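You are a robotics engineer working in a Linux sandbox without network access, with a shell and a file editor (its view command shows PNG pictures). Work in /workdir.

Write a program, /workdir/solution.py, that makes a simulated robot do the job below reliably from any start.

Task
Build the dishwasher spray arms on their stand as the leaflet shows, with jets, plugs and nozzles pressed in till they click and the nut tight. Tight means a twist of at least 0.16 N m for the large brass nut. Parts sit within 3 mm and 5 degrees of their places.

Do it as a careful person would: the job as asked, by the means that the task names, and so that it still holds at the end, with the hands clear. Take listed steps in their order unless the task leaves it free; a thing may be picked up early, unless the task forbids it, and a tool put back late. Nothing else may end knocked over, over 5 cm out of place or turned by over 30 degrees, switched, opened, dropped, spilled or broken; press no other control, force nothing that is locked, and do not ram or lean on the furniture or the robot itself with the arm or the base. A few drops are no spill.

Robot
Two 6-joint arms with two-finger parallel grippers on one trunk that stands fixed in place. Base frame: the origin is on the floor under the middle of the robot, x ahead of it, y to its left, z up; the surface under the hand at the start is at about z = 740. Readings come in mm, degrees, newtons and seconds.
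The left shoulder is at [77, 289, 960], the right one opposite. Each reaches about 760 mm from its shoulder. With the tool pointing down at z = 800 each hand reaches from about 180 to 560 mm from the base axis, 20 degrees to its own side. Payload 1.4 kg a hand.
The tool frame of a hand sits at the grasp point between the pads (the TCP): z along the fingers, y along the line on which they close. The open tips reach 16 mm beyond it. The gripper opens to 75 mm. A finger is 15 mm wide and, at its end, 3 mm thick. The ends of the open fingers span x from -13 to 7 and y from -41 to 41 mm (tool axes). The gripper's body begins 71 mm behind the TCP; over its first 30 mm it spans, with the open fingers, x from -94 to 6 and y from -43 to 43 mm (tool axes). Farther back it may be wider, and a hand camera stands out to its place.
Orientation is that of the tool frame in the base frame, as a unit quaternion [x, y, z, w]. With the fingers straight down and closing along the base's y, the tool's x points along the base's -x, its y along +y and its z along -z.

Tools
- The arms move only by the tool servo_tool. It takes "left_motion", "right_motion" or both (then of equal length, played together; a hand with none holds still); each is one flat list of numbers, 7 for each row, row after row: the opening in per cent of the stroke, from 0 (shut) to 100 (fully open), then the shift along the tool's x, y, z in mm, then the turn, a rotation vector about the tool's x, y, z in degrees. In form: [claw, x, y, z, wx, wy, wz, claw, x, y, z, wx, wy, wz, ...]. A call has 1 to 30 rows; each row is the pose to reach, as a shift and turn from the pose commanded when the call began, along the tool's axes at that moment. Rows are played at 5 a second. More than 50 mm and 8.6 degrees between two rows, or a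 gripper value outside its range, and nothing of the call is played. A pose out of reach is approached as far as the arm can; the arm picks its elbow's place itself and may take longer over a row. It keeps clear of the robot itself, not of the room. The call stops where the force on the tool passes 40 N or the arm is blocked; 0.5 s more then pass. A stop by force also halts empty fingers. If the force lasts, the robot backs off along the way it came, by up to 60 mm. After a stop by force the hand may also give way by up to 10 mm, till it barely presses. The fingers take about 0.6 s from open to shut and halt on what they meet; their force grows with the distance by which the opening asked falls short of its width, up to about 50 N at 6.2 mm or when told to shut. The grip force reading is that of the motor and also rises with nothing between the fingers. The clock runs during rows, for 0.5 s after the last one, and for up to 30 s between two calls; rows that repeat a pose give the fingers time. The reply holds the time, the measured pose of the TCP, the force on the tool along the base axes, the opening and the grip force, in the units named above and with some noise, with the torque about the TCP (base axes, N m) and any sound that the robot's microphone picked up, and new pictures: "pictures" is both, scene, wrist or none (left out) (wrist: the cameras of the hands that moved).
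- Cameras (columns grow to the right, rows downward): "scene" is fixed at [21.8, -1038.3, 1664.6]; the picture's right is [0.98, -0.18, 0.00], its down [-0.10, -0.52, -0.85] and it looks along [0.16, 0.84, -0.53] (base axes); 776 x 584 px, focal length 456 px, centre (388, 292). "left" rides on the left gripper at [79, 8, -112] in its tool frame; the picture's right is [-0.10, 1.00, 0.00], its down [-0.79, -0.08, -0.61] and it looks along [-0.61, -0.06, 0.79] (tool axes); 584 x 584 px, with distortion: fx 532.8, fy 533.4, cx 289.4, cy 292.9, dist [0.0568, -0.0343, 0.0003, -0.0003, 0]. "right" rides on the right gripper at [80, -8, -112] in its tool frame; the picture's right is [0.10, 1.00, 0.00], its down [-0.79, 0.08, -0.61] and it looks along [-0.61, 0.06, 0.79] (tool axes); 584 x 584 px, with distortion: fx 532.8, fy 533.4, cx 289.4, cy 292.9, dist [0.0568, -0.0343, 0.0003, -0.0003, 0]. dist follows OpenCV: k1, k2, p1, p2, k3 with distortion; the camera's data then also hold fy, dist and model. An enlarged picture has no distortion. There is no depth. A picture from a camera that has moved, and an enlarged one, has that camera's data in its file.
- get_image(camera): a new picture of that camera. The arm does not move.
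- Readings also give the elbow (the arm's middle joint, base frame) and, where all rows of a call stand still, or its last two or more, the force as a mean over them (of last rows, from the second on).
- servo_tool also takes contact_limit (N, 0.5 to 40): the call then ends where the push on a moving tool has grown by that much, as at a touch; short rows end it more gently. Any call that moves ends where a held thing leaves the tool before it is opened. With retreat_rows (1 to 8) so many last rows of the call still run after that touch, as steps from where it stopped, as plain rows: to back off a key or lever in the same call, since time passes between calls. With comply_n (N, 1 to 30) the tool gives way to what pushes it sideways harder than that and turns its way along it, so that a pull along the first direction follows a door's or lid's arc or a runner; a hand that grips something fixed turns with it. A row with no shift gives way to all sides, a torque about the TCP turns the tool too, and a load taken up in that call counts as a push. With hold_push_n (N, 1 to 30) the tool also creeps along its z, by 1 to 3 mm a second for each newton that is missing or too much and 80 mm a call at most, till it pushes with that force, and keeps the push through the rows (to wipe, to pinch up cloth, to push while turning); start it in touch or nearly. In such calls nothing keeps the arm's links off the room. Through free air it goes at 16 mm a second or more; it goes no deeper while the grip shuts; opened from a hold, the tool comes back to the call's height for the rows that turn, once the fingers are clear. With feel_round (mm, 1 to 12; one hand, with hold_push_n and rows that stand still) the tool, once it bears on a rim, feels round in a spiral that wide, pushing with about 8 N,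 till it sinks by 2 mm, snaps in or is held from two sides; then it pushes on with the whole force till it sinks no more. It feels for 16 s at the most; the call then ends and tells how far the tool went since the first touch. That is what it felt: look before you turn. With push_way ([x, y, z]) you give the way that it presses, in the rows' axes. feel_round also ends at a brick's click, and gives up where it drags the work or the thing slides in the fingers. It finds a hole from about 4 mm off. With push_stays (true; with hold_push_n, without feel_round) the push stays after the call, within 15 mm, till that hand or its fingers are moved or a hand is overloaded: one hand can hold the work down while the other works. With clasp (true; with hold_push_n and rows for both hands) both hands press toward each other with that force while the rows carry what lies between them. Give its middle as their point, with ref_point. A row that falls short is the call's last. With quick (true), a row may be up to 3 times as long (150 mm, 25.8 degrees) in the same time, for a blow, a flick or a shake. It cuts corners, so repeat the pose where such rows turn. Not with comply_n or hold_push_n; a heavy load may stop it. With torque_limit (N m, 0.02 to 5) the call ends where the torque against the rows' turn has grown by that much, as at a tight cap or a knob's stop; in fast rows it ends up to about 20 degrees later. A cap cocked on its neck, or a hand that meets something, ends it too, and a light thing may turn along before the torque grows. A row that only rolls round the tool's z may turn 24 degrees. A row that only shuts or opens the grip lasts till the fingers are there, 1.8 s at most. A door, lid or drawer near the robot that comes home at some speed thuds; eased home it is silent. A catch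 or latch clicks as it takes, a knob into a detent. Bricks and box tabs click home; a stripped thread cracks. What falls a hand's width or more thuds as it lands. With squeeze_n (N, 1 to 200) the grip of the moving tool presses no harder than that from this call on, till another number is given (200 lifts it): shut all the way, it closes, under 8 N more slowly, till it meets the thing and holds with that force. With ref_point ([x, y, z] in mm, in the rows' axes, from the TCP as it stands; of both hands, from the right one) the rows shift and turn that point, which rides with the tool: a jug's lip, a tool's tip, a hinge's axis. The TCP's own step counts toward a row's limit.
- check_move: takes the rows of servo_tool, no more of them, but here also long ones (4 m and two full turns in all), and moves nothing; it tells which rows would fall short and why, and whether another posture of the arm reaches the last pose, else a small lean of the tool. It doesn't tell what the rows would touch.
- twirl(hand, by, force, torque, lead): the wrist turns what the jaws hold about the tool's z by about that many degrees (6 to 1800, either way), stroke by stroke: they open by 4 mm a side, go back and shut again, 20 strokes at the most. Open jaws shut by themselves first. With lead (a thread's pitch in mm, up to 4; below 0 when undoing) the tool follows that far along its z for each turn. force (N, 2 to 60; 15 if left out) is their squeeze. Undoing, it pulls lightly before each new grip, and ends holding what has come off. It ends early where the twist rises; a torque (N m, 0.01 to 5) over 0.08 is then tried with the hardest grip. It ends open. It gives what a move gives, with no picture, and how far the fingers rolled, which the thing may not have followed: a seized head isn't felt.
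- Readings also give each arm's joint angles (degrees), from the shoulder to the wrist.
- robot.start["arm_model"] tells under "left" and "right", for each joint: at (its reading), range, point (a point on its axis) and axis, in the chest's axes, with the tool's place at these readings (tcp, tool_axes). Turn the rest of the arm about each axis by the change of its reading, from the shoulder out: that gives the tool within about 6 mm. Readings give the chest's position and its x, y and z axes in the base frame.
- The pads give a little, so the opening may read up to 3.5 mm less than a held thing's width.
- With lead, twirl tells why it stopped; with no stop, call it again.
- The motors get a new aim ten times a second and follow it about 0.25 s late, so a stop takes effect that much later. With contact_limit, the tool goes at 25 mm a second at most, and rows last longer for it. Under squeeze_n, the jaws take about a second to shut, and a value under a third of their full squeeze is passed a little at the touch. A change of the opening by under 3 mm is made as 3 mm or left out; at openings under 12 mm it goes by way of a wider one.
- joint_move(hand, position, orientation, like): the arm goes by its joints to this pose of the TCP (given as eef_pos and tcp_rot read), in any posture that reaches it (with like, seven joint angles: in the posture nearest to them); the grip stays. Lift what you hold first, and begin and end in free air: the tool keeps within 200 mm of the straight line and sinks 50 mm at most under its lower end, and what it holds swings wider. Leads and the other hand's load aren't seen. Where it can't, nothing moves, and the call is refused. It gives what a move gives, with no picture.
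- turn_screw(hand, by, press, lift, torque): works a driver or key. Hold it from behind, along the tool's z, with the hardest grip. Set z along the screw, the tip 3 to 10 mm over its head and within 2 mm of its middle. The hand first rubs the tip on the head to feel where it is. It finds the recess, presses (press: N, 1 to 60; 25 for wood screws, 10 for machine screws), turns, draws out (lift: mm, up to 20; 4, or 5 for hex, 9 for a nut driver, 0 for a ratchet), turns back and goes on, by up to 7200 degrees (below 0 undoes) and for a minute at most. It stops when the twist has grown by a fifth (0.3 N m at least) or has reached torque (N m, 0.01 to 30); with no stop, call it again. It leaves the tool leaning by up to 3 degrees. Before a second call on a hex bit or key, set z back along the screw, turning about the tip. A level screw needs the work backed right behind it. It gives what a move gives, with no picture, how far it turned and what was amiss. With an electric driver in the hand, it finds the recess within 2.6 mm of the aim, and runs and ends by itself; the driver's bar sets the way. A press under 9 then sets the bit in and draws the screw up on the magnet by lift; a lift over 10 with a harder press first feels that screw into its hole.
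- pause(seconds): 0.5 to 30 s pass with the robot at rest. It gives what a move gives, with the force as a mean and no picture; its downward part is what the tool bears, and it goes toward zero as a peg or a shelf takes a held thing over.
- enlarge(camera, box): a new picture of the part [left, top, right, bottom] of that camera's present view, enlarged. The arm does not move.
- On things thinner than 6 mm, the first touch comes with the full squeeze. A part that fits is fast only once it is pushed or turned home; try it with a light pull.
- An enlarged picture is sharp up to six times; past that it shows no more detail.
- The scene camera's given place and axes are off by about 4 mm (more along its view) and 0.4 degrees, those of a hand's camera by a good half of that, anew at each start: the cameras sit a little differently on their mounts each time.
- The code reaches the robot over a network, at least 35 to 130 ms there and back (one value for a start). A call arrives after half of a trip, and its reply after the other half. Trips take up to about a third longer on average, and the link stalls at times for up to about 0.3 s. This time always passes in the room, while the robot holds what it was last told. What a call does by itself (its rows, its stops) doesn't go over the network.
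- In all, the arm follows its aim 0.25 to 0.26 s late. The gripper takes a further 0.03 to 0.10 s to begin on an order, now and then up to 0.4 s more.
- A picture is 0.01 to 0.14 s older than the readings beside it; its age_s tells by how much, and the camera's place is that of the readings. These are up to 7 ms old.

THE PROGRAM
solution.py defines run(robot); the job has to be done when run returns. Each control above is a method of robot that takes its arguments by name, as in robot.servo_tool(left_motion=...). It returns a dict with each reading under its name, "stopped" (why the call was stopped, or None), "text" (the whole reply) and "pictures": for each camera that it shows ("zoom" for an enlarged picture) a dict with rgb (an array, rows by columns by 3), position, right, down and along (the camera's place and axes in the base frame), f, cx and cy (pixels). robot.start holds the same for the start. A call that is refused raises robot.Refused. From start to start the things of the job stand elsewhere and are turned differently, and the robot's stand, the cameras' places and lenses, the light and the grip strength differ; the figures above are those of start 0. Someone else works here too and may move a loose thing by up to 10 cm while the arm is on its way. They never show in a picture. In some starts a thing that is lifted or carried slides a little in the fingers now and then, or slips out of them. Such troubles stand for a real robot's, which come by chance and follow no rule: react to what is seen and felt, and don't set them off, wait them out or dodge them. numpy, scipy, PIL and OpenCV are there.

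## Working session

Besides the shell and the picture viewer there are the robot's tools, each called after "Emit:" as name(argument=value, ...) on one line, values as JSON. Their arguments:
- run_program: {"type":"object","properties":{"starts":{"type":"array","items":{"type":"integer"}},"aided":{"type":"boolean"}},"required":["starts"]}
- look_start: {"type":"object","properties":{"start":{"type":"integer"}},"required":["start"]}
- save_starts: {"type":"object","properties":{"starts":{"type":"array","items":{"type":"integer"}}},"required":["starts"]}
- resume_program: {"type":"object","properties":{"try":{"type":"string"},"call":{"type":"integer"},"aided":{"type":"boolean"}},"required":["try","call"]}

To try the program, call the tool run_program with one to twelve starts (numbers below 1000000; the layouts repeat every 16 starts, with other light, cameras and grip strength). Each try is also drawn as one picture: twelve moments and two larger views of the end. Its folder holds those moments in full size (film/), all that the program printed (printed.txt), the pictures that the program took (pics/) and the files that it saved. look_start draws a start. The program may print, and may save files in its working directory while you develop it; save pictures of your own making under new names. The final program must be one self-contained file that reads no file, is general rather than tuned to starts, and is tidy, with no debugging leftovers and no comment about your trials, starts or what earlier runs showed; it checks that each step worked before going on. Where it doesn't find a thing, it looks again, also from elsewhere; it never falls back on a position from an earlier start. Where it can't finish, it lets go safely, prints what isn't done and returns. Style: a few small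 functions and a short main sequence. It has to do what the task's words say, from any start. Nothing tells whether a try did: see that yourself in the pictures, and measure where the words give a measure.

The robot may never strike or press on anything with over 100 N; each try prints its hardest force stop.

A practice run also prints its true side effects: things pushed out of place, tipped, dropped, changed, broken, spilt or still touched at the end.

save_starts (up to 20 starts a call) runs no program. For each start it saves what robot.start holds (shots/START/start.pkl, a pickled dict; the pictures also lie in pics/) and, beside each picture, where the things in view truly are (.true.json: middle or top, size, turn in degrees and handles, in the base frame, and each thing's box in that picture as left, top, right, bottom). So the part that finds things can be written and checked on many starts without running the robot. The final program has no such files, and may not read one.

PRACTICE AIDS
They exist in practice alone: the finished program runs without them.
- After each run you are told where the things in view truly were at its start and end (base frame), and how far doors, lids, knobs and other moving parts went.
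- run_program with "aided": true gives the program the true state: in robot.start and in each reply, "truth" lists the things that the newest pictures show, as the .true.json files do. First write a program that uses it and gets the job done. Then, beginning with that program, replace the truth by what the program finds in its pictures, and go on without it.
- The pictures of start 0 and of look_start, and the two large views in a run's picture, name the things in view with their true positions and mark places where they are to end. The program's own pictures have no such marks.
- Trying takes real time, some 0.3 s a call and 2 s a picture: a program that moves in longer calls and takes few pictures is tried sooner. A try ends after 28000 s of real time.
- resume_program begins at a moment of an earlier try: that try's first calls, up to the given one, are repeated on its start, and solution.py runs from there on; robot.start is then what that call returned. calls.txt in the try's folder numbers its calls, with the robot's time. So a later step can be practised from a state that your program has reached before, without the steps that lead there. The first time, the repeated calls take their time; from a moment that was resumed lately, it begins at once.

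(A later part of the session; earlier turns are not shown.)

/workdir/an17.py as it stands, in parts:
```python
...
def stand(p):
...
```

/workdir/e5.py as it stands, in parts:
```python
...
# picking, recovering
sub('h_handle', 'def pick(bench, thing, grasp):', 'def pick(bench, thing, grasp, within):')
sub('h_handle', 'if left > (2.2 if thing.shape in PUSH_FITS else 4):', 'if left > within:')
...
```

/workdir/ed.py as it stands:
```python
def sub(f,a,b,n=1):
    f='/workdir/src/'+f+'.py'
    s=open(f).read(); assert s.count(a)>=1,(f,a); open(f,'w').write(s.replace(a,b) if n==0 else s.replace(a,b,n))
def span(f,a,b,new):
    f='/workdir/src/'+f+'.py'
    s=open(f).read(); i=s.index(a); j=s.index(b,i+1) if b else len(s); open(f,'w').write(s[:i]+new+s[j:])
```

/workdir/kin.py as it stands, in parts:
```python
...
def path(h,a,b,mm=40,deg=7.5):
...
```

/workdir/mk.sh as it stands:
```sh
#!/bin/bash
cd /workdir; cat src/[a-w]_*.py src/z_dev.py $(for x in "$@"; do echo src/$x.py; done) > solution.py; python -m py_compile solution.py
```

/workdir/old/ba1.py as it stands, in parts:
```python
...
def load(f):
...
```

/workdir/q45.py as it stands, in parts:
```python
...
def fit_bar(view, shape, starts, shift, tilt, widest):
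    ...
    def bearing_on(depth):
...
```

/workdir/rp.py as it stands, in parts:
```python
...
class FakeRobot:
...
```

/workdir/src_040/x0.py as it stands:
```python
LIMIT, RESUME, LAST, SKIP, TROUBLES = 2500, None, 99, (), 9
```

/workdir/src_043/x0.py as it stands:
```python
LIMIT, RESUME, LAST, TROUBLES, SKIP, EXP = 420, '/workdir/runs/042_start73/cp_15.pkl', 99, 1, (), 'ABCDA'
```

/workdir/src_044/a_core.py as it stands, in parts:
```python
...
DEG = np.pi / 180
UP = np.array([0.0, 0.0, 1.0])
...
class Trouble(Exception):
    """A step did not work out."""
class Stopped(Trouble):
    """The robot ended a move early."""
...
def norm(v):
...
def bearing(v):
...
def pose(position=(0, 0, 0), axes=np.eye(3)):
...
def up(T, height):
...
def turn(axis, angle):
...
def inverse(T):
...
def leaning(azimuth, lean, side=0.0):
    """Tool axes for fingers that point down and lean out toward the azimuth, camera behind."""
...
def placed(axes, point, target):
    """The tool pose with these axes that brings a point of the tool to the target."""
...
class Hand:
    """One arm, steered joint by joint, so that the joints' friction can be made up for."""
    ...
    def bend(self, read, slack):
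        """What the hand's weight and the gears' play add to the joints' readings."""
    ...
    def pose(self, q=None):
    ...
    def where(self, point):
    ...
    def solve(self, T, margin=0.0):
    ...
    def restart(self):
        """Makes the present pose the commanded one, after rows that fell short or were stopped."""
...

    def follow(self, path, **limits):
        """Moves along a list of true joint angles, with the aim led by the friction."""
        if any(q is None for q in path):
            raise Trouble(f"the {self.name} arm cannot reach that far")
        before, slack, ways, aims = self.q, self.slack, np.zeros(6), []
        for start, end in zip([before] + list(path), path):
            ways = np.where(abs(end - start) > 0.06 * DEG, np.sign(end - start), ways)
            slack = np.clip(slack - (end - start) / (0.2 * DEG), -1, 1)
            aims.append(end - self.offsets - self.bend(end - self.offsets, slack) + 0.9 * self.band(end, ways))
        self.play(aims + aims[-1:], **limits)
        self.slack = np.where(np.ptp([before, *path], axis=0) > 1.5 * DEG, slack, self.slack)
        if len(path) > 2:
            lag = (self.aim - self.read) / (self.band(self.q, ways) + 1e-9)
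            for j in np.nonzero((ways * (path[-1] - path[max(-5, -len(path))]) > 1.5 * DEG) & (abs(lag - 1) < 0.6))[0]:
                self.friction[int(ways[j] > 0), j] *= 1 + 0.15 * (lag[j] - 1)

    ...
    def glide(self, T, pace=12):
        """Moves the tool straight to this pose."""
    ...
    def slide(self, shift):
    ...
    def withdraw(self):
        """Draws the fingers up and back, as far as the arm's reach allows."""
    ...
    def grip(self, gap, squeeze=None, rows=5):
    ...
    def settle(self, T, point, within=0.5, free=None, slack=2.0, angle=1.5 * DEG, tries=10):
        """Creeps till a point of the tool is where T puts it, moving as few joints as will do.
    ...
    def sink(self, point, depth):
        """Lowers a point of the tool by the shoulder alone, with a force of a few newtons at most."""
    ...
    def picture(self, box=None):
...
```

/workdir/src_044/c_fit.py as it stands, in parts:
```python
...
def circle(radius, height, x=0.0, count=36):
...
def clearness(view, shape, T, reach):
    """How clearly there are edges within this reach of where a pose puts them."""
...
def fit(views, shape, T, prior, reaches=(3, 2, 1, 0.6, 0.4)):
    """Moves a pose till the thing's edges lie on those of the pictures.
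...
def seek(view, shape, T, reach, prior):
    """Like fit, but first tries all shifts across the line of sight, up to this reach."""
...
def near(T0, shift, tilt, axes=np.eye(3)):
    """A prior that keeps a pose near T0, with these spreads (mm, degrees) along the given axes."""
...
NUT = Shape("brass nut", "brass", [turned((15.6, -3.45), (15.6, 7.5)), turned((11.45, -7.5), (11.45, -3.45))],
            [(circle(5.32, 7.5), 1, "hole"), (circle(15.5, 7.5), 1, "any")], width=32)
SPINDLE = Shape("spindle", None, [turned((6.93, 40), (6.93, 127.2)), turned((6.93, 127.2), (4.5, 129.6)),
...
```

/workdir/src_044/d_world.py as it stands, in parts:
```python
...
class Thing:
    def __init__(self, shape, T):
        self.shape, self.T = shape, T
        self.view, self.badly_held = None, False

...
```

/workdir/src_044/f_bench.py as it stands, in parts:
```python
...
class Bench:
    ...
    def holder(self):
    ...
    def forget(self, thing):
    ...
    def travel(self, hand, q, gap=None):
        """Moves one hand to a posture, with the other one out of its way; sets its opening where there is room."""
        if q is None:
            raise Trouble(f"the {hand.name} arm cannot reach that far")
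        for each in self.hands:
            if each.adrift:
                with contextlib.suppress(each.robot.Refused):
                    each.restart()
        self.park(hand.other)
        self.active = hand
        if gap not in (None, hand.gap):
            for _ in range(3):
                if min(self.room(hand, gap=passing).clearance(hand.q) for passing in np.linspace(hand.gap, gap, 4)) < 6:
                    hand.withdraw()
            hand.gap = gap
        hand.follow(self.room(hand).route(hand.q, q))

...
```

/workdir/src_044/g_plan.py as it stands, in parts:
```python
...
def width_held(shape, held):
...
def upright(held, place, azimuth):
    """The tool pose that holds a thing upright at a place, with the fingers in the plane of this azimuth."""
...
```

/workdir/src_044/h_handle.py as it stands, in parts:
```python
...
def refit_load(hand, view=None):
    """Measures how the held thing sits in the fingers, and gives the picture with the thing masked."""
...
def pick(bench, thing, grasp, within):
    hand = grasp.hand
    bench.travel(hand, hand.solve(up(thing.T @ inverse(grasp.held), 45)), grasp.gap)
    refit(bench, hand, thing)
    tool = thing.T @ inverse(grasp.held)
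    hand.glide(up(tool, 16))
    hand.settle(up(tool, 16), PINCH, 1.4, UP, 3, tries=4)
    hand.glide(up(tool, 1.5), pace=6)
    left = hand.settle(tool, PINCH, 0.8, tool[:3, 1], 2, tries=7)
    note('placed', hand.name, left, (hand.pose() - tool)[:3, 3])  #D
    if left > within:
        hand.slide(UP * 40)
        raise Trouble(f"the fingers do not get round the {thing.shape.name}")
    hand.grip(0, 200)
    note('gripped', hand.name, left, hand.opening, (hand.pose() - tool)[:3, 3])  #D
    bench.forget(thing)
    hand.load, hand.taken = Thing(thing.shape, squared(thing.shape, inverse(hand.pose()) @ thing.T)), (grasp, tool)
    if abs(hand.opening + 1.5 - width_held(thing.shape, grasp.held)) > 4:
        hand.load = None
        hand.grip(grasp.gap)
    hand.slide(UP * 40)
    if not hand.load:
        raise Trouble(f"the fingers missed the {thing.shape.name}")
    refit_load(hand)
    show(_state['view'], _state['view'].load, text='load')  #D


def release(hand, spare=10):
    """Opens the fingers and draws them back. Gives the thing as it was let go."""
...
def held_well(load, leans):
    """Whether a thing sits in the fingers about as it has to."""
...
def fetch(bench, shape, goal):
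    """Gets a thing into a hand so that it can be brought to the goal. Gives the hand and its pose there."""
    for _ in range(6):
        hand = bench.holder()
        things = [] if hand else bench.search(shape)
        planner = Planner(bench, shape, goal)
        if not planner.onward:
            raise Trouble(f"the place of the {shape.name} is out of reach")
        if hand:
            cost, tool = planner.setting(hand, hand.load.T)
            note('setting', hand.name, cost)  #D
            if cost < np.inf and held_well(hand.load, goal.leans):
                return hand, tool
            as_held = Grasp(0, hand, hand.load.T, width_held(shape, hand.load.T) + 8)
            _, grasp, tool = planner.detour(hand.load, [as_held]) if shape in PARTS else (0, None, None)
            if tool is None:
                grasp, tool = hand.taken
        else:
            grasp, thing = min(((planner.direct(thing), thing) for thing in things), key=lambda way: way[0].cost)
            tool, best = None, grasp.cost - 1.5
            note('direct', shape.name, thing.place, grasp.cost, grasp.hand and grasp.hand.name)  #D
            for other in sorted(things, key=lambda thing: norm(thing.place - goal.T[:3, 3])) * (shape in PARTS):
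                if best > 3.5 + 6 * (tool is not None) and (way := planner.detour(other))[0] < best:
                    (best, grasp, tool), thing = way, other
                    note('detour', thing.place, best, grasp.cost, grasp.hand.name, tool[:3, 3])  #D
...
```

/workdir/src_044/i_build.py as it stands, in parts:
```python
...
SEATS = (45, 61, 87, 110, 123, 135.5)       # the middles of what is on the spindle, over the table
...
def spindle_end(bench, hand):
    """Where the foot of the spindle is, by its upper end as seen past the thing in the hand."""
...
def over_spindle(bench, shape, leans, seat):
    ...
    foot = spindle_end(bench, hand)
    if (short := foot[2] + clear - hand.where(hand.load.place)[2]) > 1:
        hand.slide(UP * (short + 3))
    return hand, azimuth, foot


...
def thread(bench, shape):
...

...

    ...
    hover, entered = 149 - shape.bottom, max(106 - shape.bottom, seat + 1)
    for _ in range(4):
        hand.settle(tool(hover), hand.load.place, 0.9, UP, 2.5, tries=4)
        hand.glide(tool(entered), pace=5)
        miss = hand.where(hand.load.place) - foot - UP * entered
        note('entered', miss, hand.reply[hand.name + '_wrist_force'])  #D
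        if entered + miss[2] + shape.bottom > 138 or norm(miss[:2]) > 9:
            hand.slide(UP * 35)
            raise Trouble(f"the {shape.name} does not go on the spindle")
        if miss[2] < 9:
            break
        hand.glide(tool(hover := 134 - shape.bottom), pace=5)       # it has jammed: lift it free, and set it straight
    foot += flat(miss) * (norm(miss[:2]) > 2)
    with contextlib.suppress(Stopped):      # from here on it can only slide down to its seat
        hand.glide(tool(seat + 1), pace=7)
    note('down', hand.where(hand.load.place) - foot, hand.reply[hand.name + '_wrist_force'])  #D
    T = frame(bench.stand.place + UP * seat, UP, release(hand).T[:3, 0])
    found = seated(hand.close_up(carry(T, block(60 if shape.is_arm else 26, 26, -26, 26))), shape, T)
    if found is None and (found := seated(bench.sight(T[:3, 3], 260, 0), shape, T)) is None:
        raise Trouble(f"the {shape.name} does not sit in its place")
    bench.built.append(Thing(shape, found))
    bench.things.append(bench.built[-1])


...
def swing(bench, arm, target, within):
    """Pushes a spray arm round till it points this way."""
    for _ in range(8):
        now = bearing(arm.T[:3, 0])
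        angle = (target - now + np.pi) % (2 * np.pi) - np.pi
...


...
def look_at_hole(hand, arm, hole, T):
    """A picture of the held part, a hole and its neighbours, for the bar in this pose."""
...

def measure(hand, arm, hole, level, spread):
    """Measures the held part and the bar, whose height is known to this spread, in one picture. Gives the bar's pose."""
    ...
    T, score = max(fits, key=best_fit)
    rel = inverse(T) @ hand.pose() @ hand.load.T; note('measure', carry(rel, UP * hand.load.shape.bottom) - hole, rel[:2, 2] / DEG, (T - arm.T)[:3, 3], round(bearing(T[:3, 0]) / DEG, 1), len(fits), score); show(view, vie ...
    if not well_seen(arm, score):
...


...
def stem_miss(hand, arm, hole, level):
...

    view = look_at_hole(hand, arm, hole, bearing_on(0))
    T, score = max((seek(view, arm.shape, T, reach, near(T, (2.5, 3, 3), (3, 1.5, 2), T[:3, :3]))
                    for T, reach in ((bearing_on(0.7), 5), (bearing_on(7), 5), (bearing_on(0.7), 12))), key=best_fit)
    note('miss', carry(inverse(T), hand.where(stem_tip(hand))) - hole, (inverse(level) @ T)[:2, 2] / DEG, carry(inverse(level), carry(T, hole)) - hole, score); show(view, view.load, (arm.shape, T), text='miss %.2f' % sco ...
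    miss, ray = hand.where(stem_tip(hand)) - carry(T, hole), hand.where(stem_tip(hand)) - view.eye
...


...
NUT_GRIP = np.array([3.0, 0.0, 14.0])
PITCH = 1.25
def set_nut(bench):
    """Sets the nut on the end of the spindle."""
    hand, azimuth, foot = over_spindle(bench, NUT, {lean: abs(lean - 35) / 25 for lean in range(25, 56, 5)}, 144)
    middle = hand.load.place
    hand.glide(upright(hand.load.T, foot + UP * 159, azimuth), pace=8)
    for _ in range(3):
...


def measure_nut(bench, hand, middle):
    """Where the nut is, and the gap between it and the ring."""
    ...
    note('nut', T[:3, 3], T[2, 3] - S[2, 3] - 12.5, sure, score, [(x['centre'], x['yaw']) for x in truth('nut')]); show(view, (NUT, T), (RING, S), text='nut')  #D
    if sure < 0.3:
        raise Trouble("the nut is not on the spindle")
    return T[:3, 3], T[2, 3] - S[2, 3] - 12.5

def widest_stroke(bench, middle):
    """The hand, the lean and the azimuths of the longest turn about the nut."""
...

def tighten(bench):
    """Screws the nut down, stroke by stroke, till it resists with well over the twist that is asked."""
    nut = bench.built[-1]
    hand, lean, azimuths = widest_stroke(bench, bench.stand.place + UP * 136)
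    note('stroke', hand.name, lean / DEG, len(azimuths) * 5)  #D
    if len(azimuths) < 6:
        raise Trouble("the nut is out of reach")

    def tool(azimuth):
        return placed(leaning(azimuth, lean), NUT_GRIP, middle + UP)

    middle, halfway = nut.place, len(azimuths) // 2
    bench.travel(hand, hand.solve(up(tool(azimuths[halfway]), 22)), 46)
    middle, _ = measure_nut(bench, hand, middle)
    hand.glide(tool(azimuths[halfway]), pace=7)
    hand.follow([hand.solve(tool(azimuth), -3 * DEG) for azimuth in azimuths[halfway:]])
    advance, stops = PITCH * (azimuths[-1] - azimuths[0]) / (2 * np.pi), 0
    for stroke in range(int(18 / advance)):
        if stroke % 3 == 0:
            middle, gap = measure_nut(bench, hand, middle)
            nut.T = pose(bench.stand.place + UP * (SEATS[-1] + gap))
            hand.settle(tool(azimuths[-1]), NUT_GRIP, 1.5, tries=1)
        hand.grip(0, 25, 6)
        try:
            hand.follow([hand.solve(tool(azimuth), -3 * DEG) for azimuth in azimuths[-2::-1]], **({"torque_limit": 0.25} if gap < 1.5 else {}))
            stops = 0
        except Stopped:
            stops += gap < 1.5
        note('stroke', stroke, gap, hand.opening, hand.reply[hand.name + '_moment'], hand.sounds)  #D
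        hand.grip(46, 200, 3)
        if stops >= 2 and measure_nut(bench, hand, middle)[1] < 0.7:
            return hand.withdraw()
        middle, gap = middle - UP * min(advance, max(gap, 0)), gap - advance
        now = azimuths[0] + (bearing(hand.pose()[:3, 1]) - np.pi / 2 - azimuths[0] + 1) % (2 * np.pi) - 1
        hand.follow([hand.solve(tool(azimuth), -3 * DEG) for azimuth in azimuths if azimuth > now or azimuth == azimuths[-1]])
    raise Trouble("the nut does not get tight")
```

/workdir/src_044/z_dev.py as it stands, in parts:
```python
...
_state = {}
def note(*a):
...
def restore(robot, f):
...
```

```bash
cd /workdir && cat > e45.py <<'EOF'
from ed import *
sub('c_fit', '(circle(15.5, 7.5), 1, "any")], width=32)', '(circle(15.5, 7.5), 1, "any")], width=32, weight=0.65)')
sub('d_world', 'badly_held', 'suspect', 0)
sub('h_handle', 'badly_held', 'suspect', 0)
sub('i_build', 'badly_held', 'suspect', 0)
# gentle pick
sub('h_handle', '''    hand.grip(0, 200)
    note('gripped\'''', '''    hand.grip(0, 200 if thing.shape.is_arm else 10, 6)      # a hard grip would fling a small part that is met askew
    note('gripped\'''')
sub('h_handle', '''            if cost < np.inf and held_well(hand.load, goal.leans):
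                return hand, tool
''', '''            if cost < np.inf and held_well(hand.load, goal.leans):
                if hand.squeeze == 200:
                    return hand, tool
                hand.grip(0, 200)
                refit_load(hand)
                continue
''')
sub('h_handle', '''    for _ in range(6):
        hand = bench.holder()''', '''    for _ in range(8):
        hand = bench.holder()''')
# rise beside the spindle
sub('i_build', '''    if (short := foot[2] + clear - hand.where(hand.load.place)[2]) > 1:
        hand.slide(UP * (short + 3))
''', '''    for _ in range(3):
        if (short := foot[2] + clear - hand.where(hand.load.place)[2]) > 1:
            hand.slide(UP * (short + 3))
''')
# bar fit
span('i_build', 'def measure(hand, arm, hole, level, spread):', '    rel = inverse(T) @ hand.pose()', '''def fit_bar(view, arm, starts, shift, tilt):
    """Finds a bar from these starts, each a pose and a reach; failing that, at other angles about the spindle."""
    found = max((seek(view, arm.shape, T, reach, near(T, shift, tilt, T[:3, :3])) for T, reach in starts), key=best_fit)
    if found[1] < 0.6:
        swung = [starts[0][0] @ turn(2, angle * DEG) for angle in range(-30, 31, 2)]
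        for T in sorted(swung, key=lambda T: clearness(view, arm.shape, T, 3))[-3:]:
            again = fit([view], arm.shape, T, near(T, shift, tilt, T[:3, :3]), (5, 3, 2, 1, 0.6, 0.4, 0.3))
            found = max(found, again, key=best_fit)
    return found


def measure(hand, arm, hole, level, spread):
    """Measures the held part and the bar, whose height is known to this spread, in one picture. Gives the bar's pose."""
    view = look_at_hole(hand, arm, hole, level)
    T, score = fit_bar(view, arm, [(level, 8)], (0.6, 0.6, spread), (0.1, 0.1, 0.75))
''')
sub('i_build', "round(bearing(T[:3, 0]) / DEG, 1), len(fits), score)", "round(bearing(T[:3, 0]) / DEG, 1), score)")
sub('i_build', '''    T, score = max((seek(view, arm.shape, T, reach, near(T, (2.5, 3, 3), (3, 1.5, 2), T[:3, :3]))
                    for T, reach in ((bearing_on(0.7), 5), (bearing_on(7), 5), (bearing_on(0.7), 12))), key=best_fit)
''', '''    T, score = fit_bar(view, arm, [(bearing_on(0.7), 5), (bearing_on(7), 5), (bearing_on(0.7), 12)], (2.5, 3, 3), (3, 1.5, 2))
''')
# nut
span('i_build', '    middle = hand.load.place\n    hand.glide(upright(hand.load.T, foot + UP * 159', 'def measure_nut', '''    for _ in range(4):
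        hand.glide(upright(hand.load.T, foot + UP * 161, azimuth), pace=8)
        for _ in range(2):
            foot, arc = spindle_end(bench, hand), hand.arc(hand.load.place)
            hover = upright(hand.load.T, foot + UP * 151.5 + arc / arc[2] * 4, azimuth)
            left = hand.settle(hover, hand.load.place, 0.4, arc, 1.2, tries=5)
        note('nut over', left, hand.where(hand.load.place) - foot)  #D
        if left < 3:
            hand.sink(hand.load.place, 11)
            refit_load(hand)
            off = hand.where(hand.load.place) - foot
            note('nut down', off)  #D
            if off[2] < 148.5 and norm(off[:2]) < 5:
                bench.built.append(release(hand, 14))
                bench.built[-1].T = pose(bench.stand.place + UP * 144.2)
                return bench.things.append(bench.built[-1])
        hand.slide(UP * 12)
    raise Trouble("the nut does not go on the thread")


''')
sub('i_build', '''    if sure < 0.3:
        raise Trouble("the nut is not on the spindle")
''', '''    nut = bench.built[-1]
    if sure < 0.3 and nut.suspect:      # missed for the second time running
        bench.forget(bench.built.pop())
    nut.suspect = sure < 0.3
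    if nut.suspect:
        raise Trouble("the nut is not on the spindle")
''')
span('i_build', 'def tighten(bench):', None, '''def tighten(bench):
    """Screws the nut down, stroke by stroke, till it resists with well over the twist that is asked."""
    if bench.built[-1].shape is not NUT:
        set_nut(bench)
    nut, middle = bench.built[-1], bench.built[-1].place
    hand, lean, azimuths = widest_stroke(bench, bench.stand.place + UP * 136)
    note('stroke', hand.name, lean / DEG, len(azimuths) * 5)  #D
    if len(azimuths) < 6:
        raise Trouble("the nut is out of reach")
    first, halfway, last = azimuths[-1], azimuths[len(azimuths) // 2], azimuths[0]

    def tool(azimuth):
        return placed(leaning(azimuth, lean), NUT_GRIP, middle + UP)

    def roll_to(azimuth, **limits):
        now = last + (bearing(hand.pose()[:3, 1]) - np.pi / 2 - last + 1) % (2 * np.pi) - 1
        steps = np.linspace(now, azimuth, int(abs(azimuth - now) / (5.4 * DEG)) + 2)[1:]
        hand.follow([hand.solve(tool(step), -3 * DEG) for step in steps], **limits)

    bench.travel(hand, hand.solve(up(tool(halfway), 22)), 46)
    middle, _ = measure_nut(bench, hand, middle)
    hand.glide(tool(halfway), pace=7)
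    stops = 0       # strokes in a row that the nut has stopped
    for stroke in range(int(20 / PITCH * 2 * np.pi / (first - last))):
        start = halfway if stops else first
        roll_to(start)
        if stops or stroke % 3 == 0:
            middle, gap = measure_nut(bench, hand, middle)
            nut.T = pose(bench.stand.place + UP * (SEATS[-1] + gap))
            if stops >= (2 if gap < 0.7 else 5):
                return hand.withdraw()
            hand.settle(tool(start), NUT_GRIP, 1.5, tries=3 if stops else 1)
        hand.grip(0, 25, 6)
        try:
            roll_to(last, **({"torque_limit": 0.25 if stops < 2 else 0.33} if gap < 2.2 else {}))
            stops, advance = 0, PITCH * (start - last) / (2 * np.pi)
            middle, gap = middle - UP * np.clip(gap, 0, advance), gap - advance
        except Stopped:
            stops += "torque" in hand.reply["stopped"] and abs(hand.opening - 30.3) < 2.5
        note('stroke', stroke, gap, stops, hand.opening, hand.reply[hand.name + '_moment'], hand.sounds)  #D
        hand.grip(46, 200, 3)
        hand.steady()
    raise Trouble("the nut does not get tight")
''')
sub('a_core', '''    def follow(self, path, **limits):''', '''    def steady(self):
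        if self.adrift:
            with contextlib.suppress(self.robot.Refused):
                self.restart()

    def follow(self, path, **limits):''')
sub('f_bench', '''            if each.adrift:
                with contextlib.suppress(each.robot.Refused):
                    each.restart()
''', '''            each.steady()
''')
EOF
python e45.py && ./mk.sh x0 x2 && grep -h "stroke [0-9]" runs/04[234]*/notes.txt | awk '{print $6}' | sort -n | uniq -c | tr '\n' ' '; echo; grep -h "nut down" runs/04[234]*/notes.txt | cut -c1-60; grep -n "squeeze\|\.grip(" src/[a-w]_*.py | grep -v "^src/a_core"
```

```text
      9 0.0       1 0.6       1 10.2       1 24.2       2 28.7       4 28.8      13 28.9      58 29.0      42 29.1      82 29.2      12 29.3       4 29.4       3 29.5       1 29.8       1 29.9       1 30.0       5 30.1       6 30.2       1 30.3      13 30.4       4 30.5       3 30.6      17 30.7      15 30.8       3 30.9      28 31.0      13 31.1      12 31.2       6 31.3       3 31.4       1 31.5 
[322 778s] nut down [ -0.97  -0.46 143.72]
[341 836s] nut down [ -1.13   0.23 144.54]
[451 1005s] nut down [ -0.63   0.14 149.36]
[462 1022s] nut down [ -0.91   0.17 145.49]
[399 872s] nut down [ -0.77  -0.2  143.89]
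[367 854s] nut down [  0.16   0.12 143.58]
[385 905s] nut down [ -0.76  -0.86 147.81]
[933 3362s] nut down [ -1.86  -0.69 144.63]
[776 2350s] nut down [ -0.74  -0.46 144.29]
[846 2633s] nut down [ -0.9   -0.3  145.49]
[1104 3325s] nut down [-10.54 -10.92 147.35]
[741 2299s] nut down [ -0.04   0.23 142.79]
[905 2813s] nut down [  0.16   0.14 144.41]
[795 2557s] nut down [ -1.6    0.58 144.64]
[833 2557s] nut down [  0.4    0.01 150.58]
[844 2579s] nut down [ -0.43  -0.52 144.15]
[894 2676s] nut down [ -1.99   0.59 151.46]
[909 2700s] nut down [ -0.54   0.1  143.71]
[958 3095s] nut down [ -0.39  -0.13 144.67]
[992 2842s] nut down [-15.24   3.12 146.63]
src/h_handle.py:60:    hand.grip(0, 200 if thing.shape.is_arm else 10, 6)      # a hard grip would fling a small part that is met askew
src/h_handle.py:66:        hand.grip(grasp.gap)
src/h_handle.py:78:    hand.grip(gap)
src/h_handle.py:120:                if hand.squeeze == 200:
src/h_handle.py:122:                hand.grip(0, 200)
src/i_build.py:51:    hand.grip(0, 200)
src/i_build.py:58:    hand.grip(45)
src/i_build.py:382:    hand.grip(part.shape.width + 5)
src/i_build.py:384:    hand.grip(0)
src/i_build.py:516:        hand.grip(0, 25, 6)
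src/i_build.py:524:        hand.grip(46, 200, 3)
src/w_main.py:11:                hand.grip(0)
```

```bash
cd /workdir && python - <<'EOF'
from ed import *
sub('i_build', "start = halfway if stops else first", "start = min(first, last + 75 * DEG) if stops else first")
sub('i_build', "    first, halfway, last = azimuths[-1], azimuths[len(azimuths) // 2], azimuths[0]\n", "    first, halfway, last = azimuths[-1], np.mean(azimuths), azimuths[0]\n")
EOF
./mk.sh x0 x2; cat rp.py; grep -h "stroke [lr]" runs/04[234]*/notes.txt | cut -d' ' -f3- | tr '\n' ';'; grep -h "CHECKPOINT \(20\|21\|22\)" runs/044_start8[0138]/notes.txt
```

```text
exec(open('/workdir/dl.py').read())
import json
TROUBLES=99
class Done(BaseException): pass
class FakeRobot:
    class Refused(Exception): pass
    def __init__(s,d):
        s.L=pickle.load(open(d+'/log.pkl','rb')); fs=sorted(glob.glob(d+'/pics/*.png'),key=lambda f:int(os.path.basename(f).split('_')[0]))[3:]
        s.pic=dict(zip([i for i,x in enumerate(s.L) if x[0] in('get_image','enlarge')],fs)); s.stop=len(s.L)
    def call(s,n,k):
        if s.i>=s.stop: raise Done
        m,k0,o=s.L[s.i]
        if m!=n: print('DIVERGED at',s.i+1,m,n); raise Done
        o=dict(o,text='')
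        if s.i in s.pic:
            f=s.pic[s.i]; p=json.load(open(f[:-4]+'.json')); p['rgb']=cv2.imread(f)[...,::-1].copy(); o['pictures']={f[:-4].split('_')[-1]:p}
        s.i+=1; LOG.append((n,k,o)); return o
    def servo_tool(s,**k): return s.call('servo_tool',k)
    def get_image(s,**k): return s.call('get_image',k)
    def joint_move(s,**k): return s.call('joint_move',k)
    def enlarge(s,**k): return s.call('enlarge',k)
def note(*a): print('[%d]'%R.i,*[np.round(x,2) if isinstance(x,(float,np.floating)) else x for x in a])
def show(*a,**k): pass
def keep(v,*a): return v
def replay(run,step,stop=None,cp=None):
    global R,B
    d=glob.glob('/workdir/runs/%s*'%run)[0]; R=FakeRobot(d)
    f=[f for f in sorted(glob.glob(d+'/cp_*.pkl')) if int(f[-6:-4])<=step][-1]
    B,_=restore(R,f); R.i=_state['base']; R.stop=stop or R.stop
    try: persist(B,*STEPS[step][1:])
    except Done: pass
    return B
stroke right 35.0 115;stroke left 35.0 150;stroke left 45.0 95;stroke left 35.0 125;stroke right 35.0 150;stroke left 35.0 150;stroke right 35.0 150;stroke right 35.0 150;stroke left 40.0 85;stroke left 40.0 85;stroke left 40.0 115;stroke left 40.0 115;stroke left 35.0 105;stroke left 40.0 115;stroke left 35.0 105;stroke left 40.0 115;stroke left 40.0 115;stroke left 35.0 105;stroke right 40.0 125;stroke right 35.0 135;stroke left 35.0 150;stroke right 35.0 150;stroke left 40.0 85;stroke right 35.0 125;stroke left 35.0 125;stroke left 35.0 125;stroke left 35.0 125;stroke left 35.0 125;stroke left 35.0 125;stroke left 35.0 125;stroke left 35.0 125;stroke left 35.0 125;[881 3261s] CHECKPOINT 20 call 881
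[903 3310s] CHECKPOINT 21 call 903
[935 3366s] CHECKPOINT 22 call 935
[723 2240s] CHECKPOINT 20 call 723
[746 2290s] CHECKPOINT 21 call 746
[778 2354s] CHECKPOINT 22 call 778
[1051 3220s] CHECKPOINT 20 call 1051
[1076 3261s] CHECKPOINT 21 call 1076
[1106 3330s] CHECKPOINT 22 call 1106
[800 2458s] CHECKPOINT 20 call 800
[839 2558s] CHECKPOINT 21 call 839
[911 2704s] CHECKPOINT 22 call 911
```

```bash
cd /workdir && cat > q46.py <<'EOF'
exec(open('/workdir/rp.py').read())
d=glob.glob('/workdir/runs/044_start81*')[0]; R=FakeRobot(d)
B,_=restore(R,d+'/cp_21.pkl'); R.i=_state['base']
for h in B.hands:
    h.reply=dict(h.reply)
for t in B.things: t.suspect=False
S={'gap':8.7,'n':0}
def play(self,aims,**lim):
    aims=list(aims); S['n']+=1
    if len(aims)>30 and lim: print('LONG',len(aims))
    if self.gap==0: self.opening=30.0 if not self.load else width_held(self.load.shape,self.load.T)-1
    else: self.opening=self.gap
    if self.squeeze==25 and len(aims)>8:
        S['gap']-=0.45
        if S['gap']<0 and lim:
            S['gap']=0; self.reply['stopped']='the torque grew'; self.adrift=True; self.read=self.goalq[len(self.goalq)//3]-self.offsets; raise Stopped('x')
    self.aim=self.sent=aims[-1]
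Hand.play=play
def follow(self,path,**lim):
    if any(q is None for q in path): raise Trouble('reach')
    self.goalq=path; self.play(path+path[-1:],**lim); self.read=path[-1]-self.offsets-self.bend(path[-1]-self.offsets,self.slack)
Hand.follow=follow
def settle(self,T,*a,**k):
    self.follow([self.solve(T,-5*DEG)]); return 0.2
Hand.settle=settle
def sink(self,p,d): self.slide(-UP*d)
Hand.sink=sink
def restart(self): self.adrift=False; print('restart')
Hand.restart=restart
def refit(*a): pass
def refit_load(*a): _state['view']=type('V',(),{'load':None})
def spindle_end(bench,hand): return bench.stand.place
def measure_nut(bench,hand,middle): print('measure',S['gap']); return middle,S['gap']
set_nut(B); print(S, [t.shape.name for t in B.built]); tighten(B); print(S)
EOF
timeout 200 python q46.py 2>&1 | cut -c1-150 | tail -60
```

```text
[746] direct brass nut [ 565.79 -449.71  747.6 ] 1.4 right
[746] placed right 0.2 [-0.02  0.01 -0.03]
[746] gripped right 0.2 30.0 [-0.02  0.01 -0.03]
[746] setting right 0.32
[746] held 49.99 [-0.04 -0.   -0.  ]
[746] setting right 0.32
[746] held 49.99 [-0.04 -0.   -0.  ]
[746] nut over 0.2 [  0.34   0.24 155.48]
[746] nut down [  0.32   0.22 144.45]
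{'gap': 8.7, 'n': 15} ['white ring', 'steel wash arm', 'orange spacer', 'green rinse arm', 'white ring', 'brass nut']
[746] stroke left 40.0 85
measure 8.7
measure 8.7
[746] stroke 0 8.42 0 30.0 [0.08, -0.04, 0.02] snap
[746] stroke 1 8.14 0 30.0 [0.08, -0.04, 0.02] snap
[746] stroke 2 7.87 0 30.0 [0.08, -0.04, 0.02] snap
measure 7.35
[746] stroke 3 7.07 0 30.0 [0.08, -0.04, 0.02] snap
[746] stroke 4 6.79 0 30.0 [0.08, -0.04, 0.02] snap
[746] stroke 5 6.52 0 30.0 [0.08, -0.04, 0.02] snap
measure 5.999999999999999
[746] stroke 6 5.72 0 30.0 [0.08, -0.04, 0.02] snap
[746] stroke 7 5.44 0 30.0 [0.08, -0.04, 0.02] snap
[746] stroke 8 5.17 0 30.0 [0.08, -0.04, 0.02] snap
measure 4.649999999999999
[746] stroke 9 4.37 0 30.0 [0.08, -0.04, 0.02] snap
[746] stroke 10 4.09 0 30.0 [0.08, -0.04, 0.02] snap
[746] stroke 11 3.82 0 30.0 [0.08, -0.04, 0.02] snap
measure 3.299999999999998
[746] stroke 12 3.02 0 30.0 [0.08, -0.04, 0.02] snap
[746] stroke 13 2.74 0 30.0 [0.08, -0.04, 0.02] snap
[746] stroke 14 2.47 0 30.0 [0.08, -0.04, 0.02] snap
measure 1.9499999999999977
[746] stroke 15 1.67 0 30.0 [0.08, -0.04, 0.02] snap
[746] stroke 16 1.39 0 30.0 [0.08, -0.04, 0.02] snap
[746] stroke 17 1.12 0 30.0 [0.08, -0.04, 0.02] snap
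measure 0.5999999999999979
[746] stroke 18 0.32 0 30.0 [0.08, -0.04, 0.02] snap
[746] stroke 19 0.32 1 30.0 [0.08, -0.04, 0.02] snap
restart
measure 0
[746] stroke 20 0 2 30.0 [0.08, -0.04, 0.02] snap
restart
measure 0
{'gap': 0, 'n': 112}
```

```bash
cd /workdir && rm -rf src_045 && cp -r src src_045 && cat src/x0.py && ./mk.sh x0 x2
```

```text
LIMIT, RESUME, LAST, TROUBLES, SKIP = 4200, None, 99, 14, ()
```

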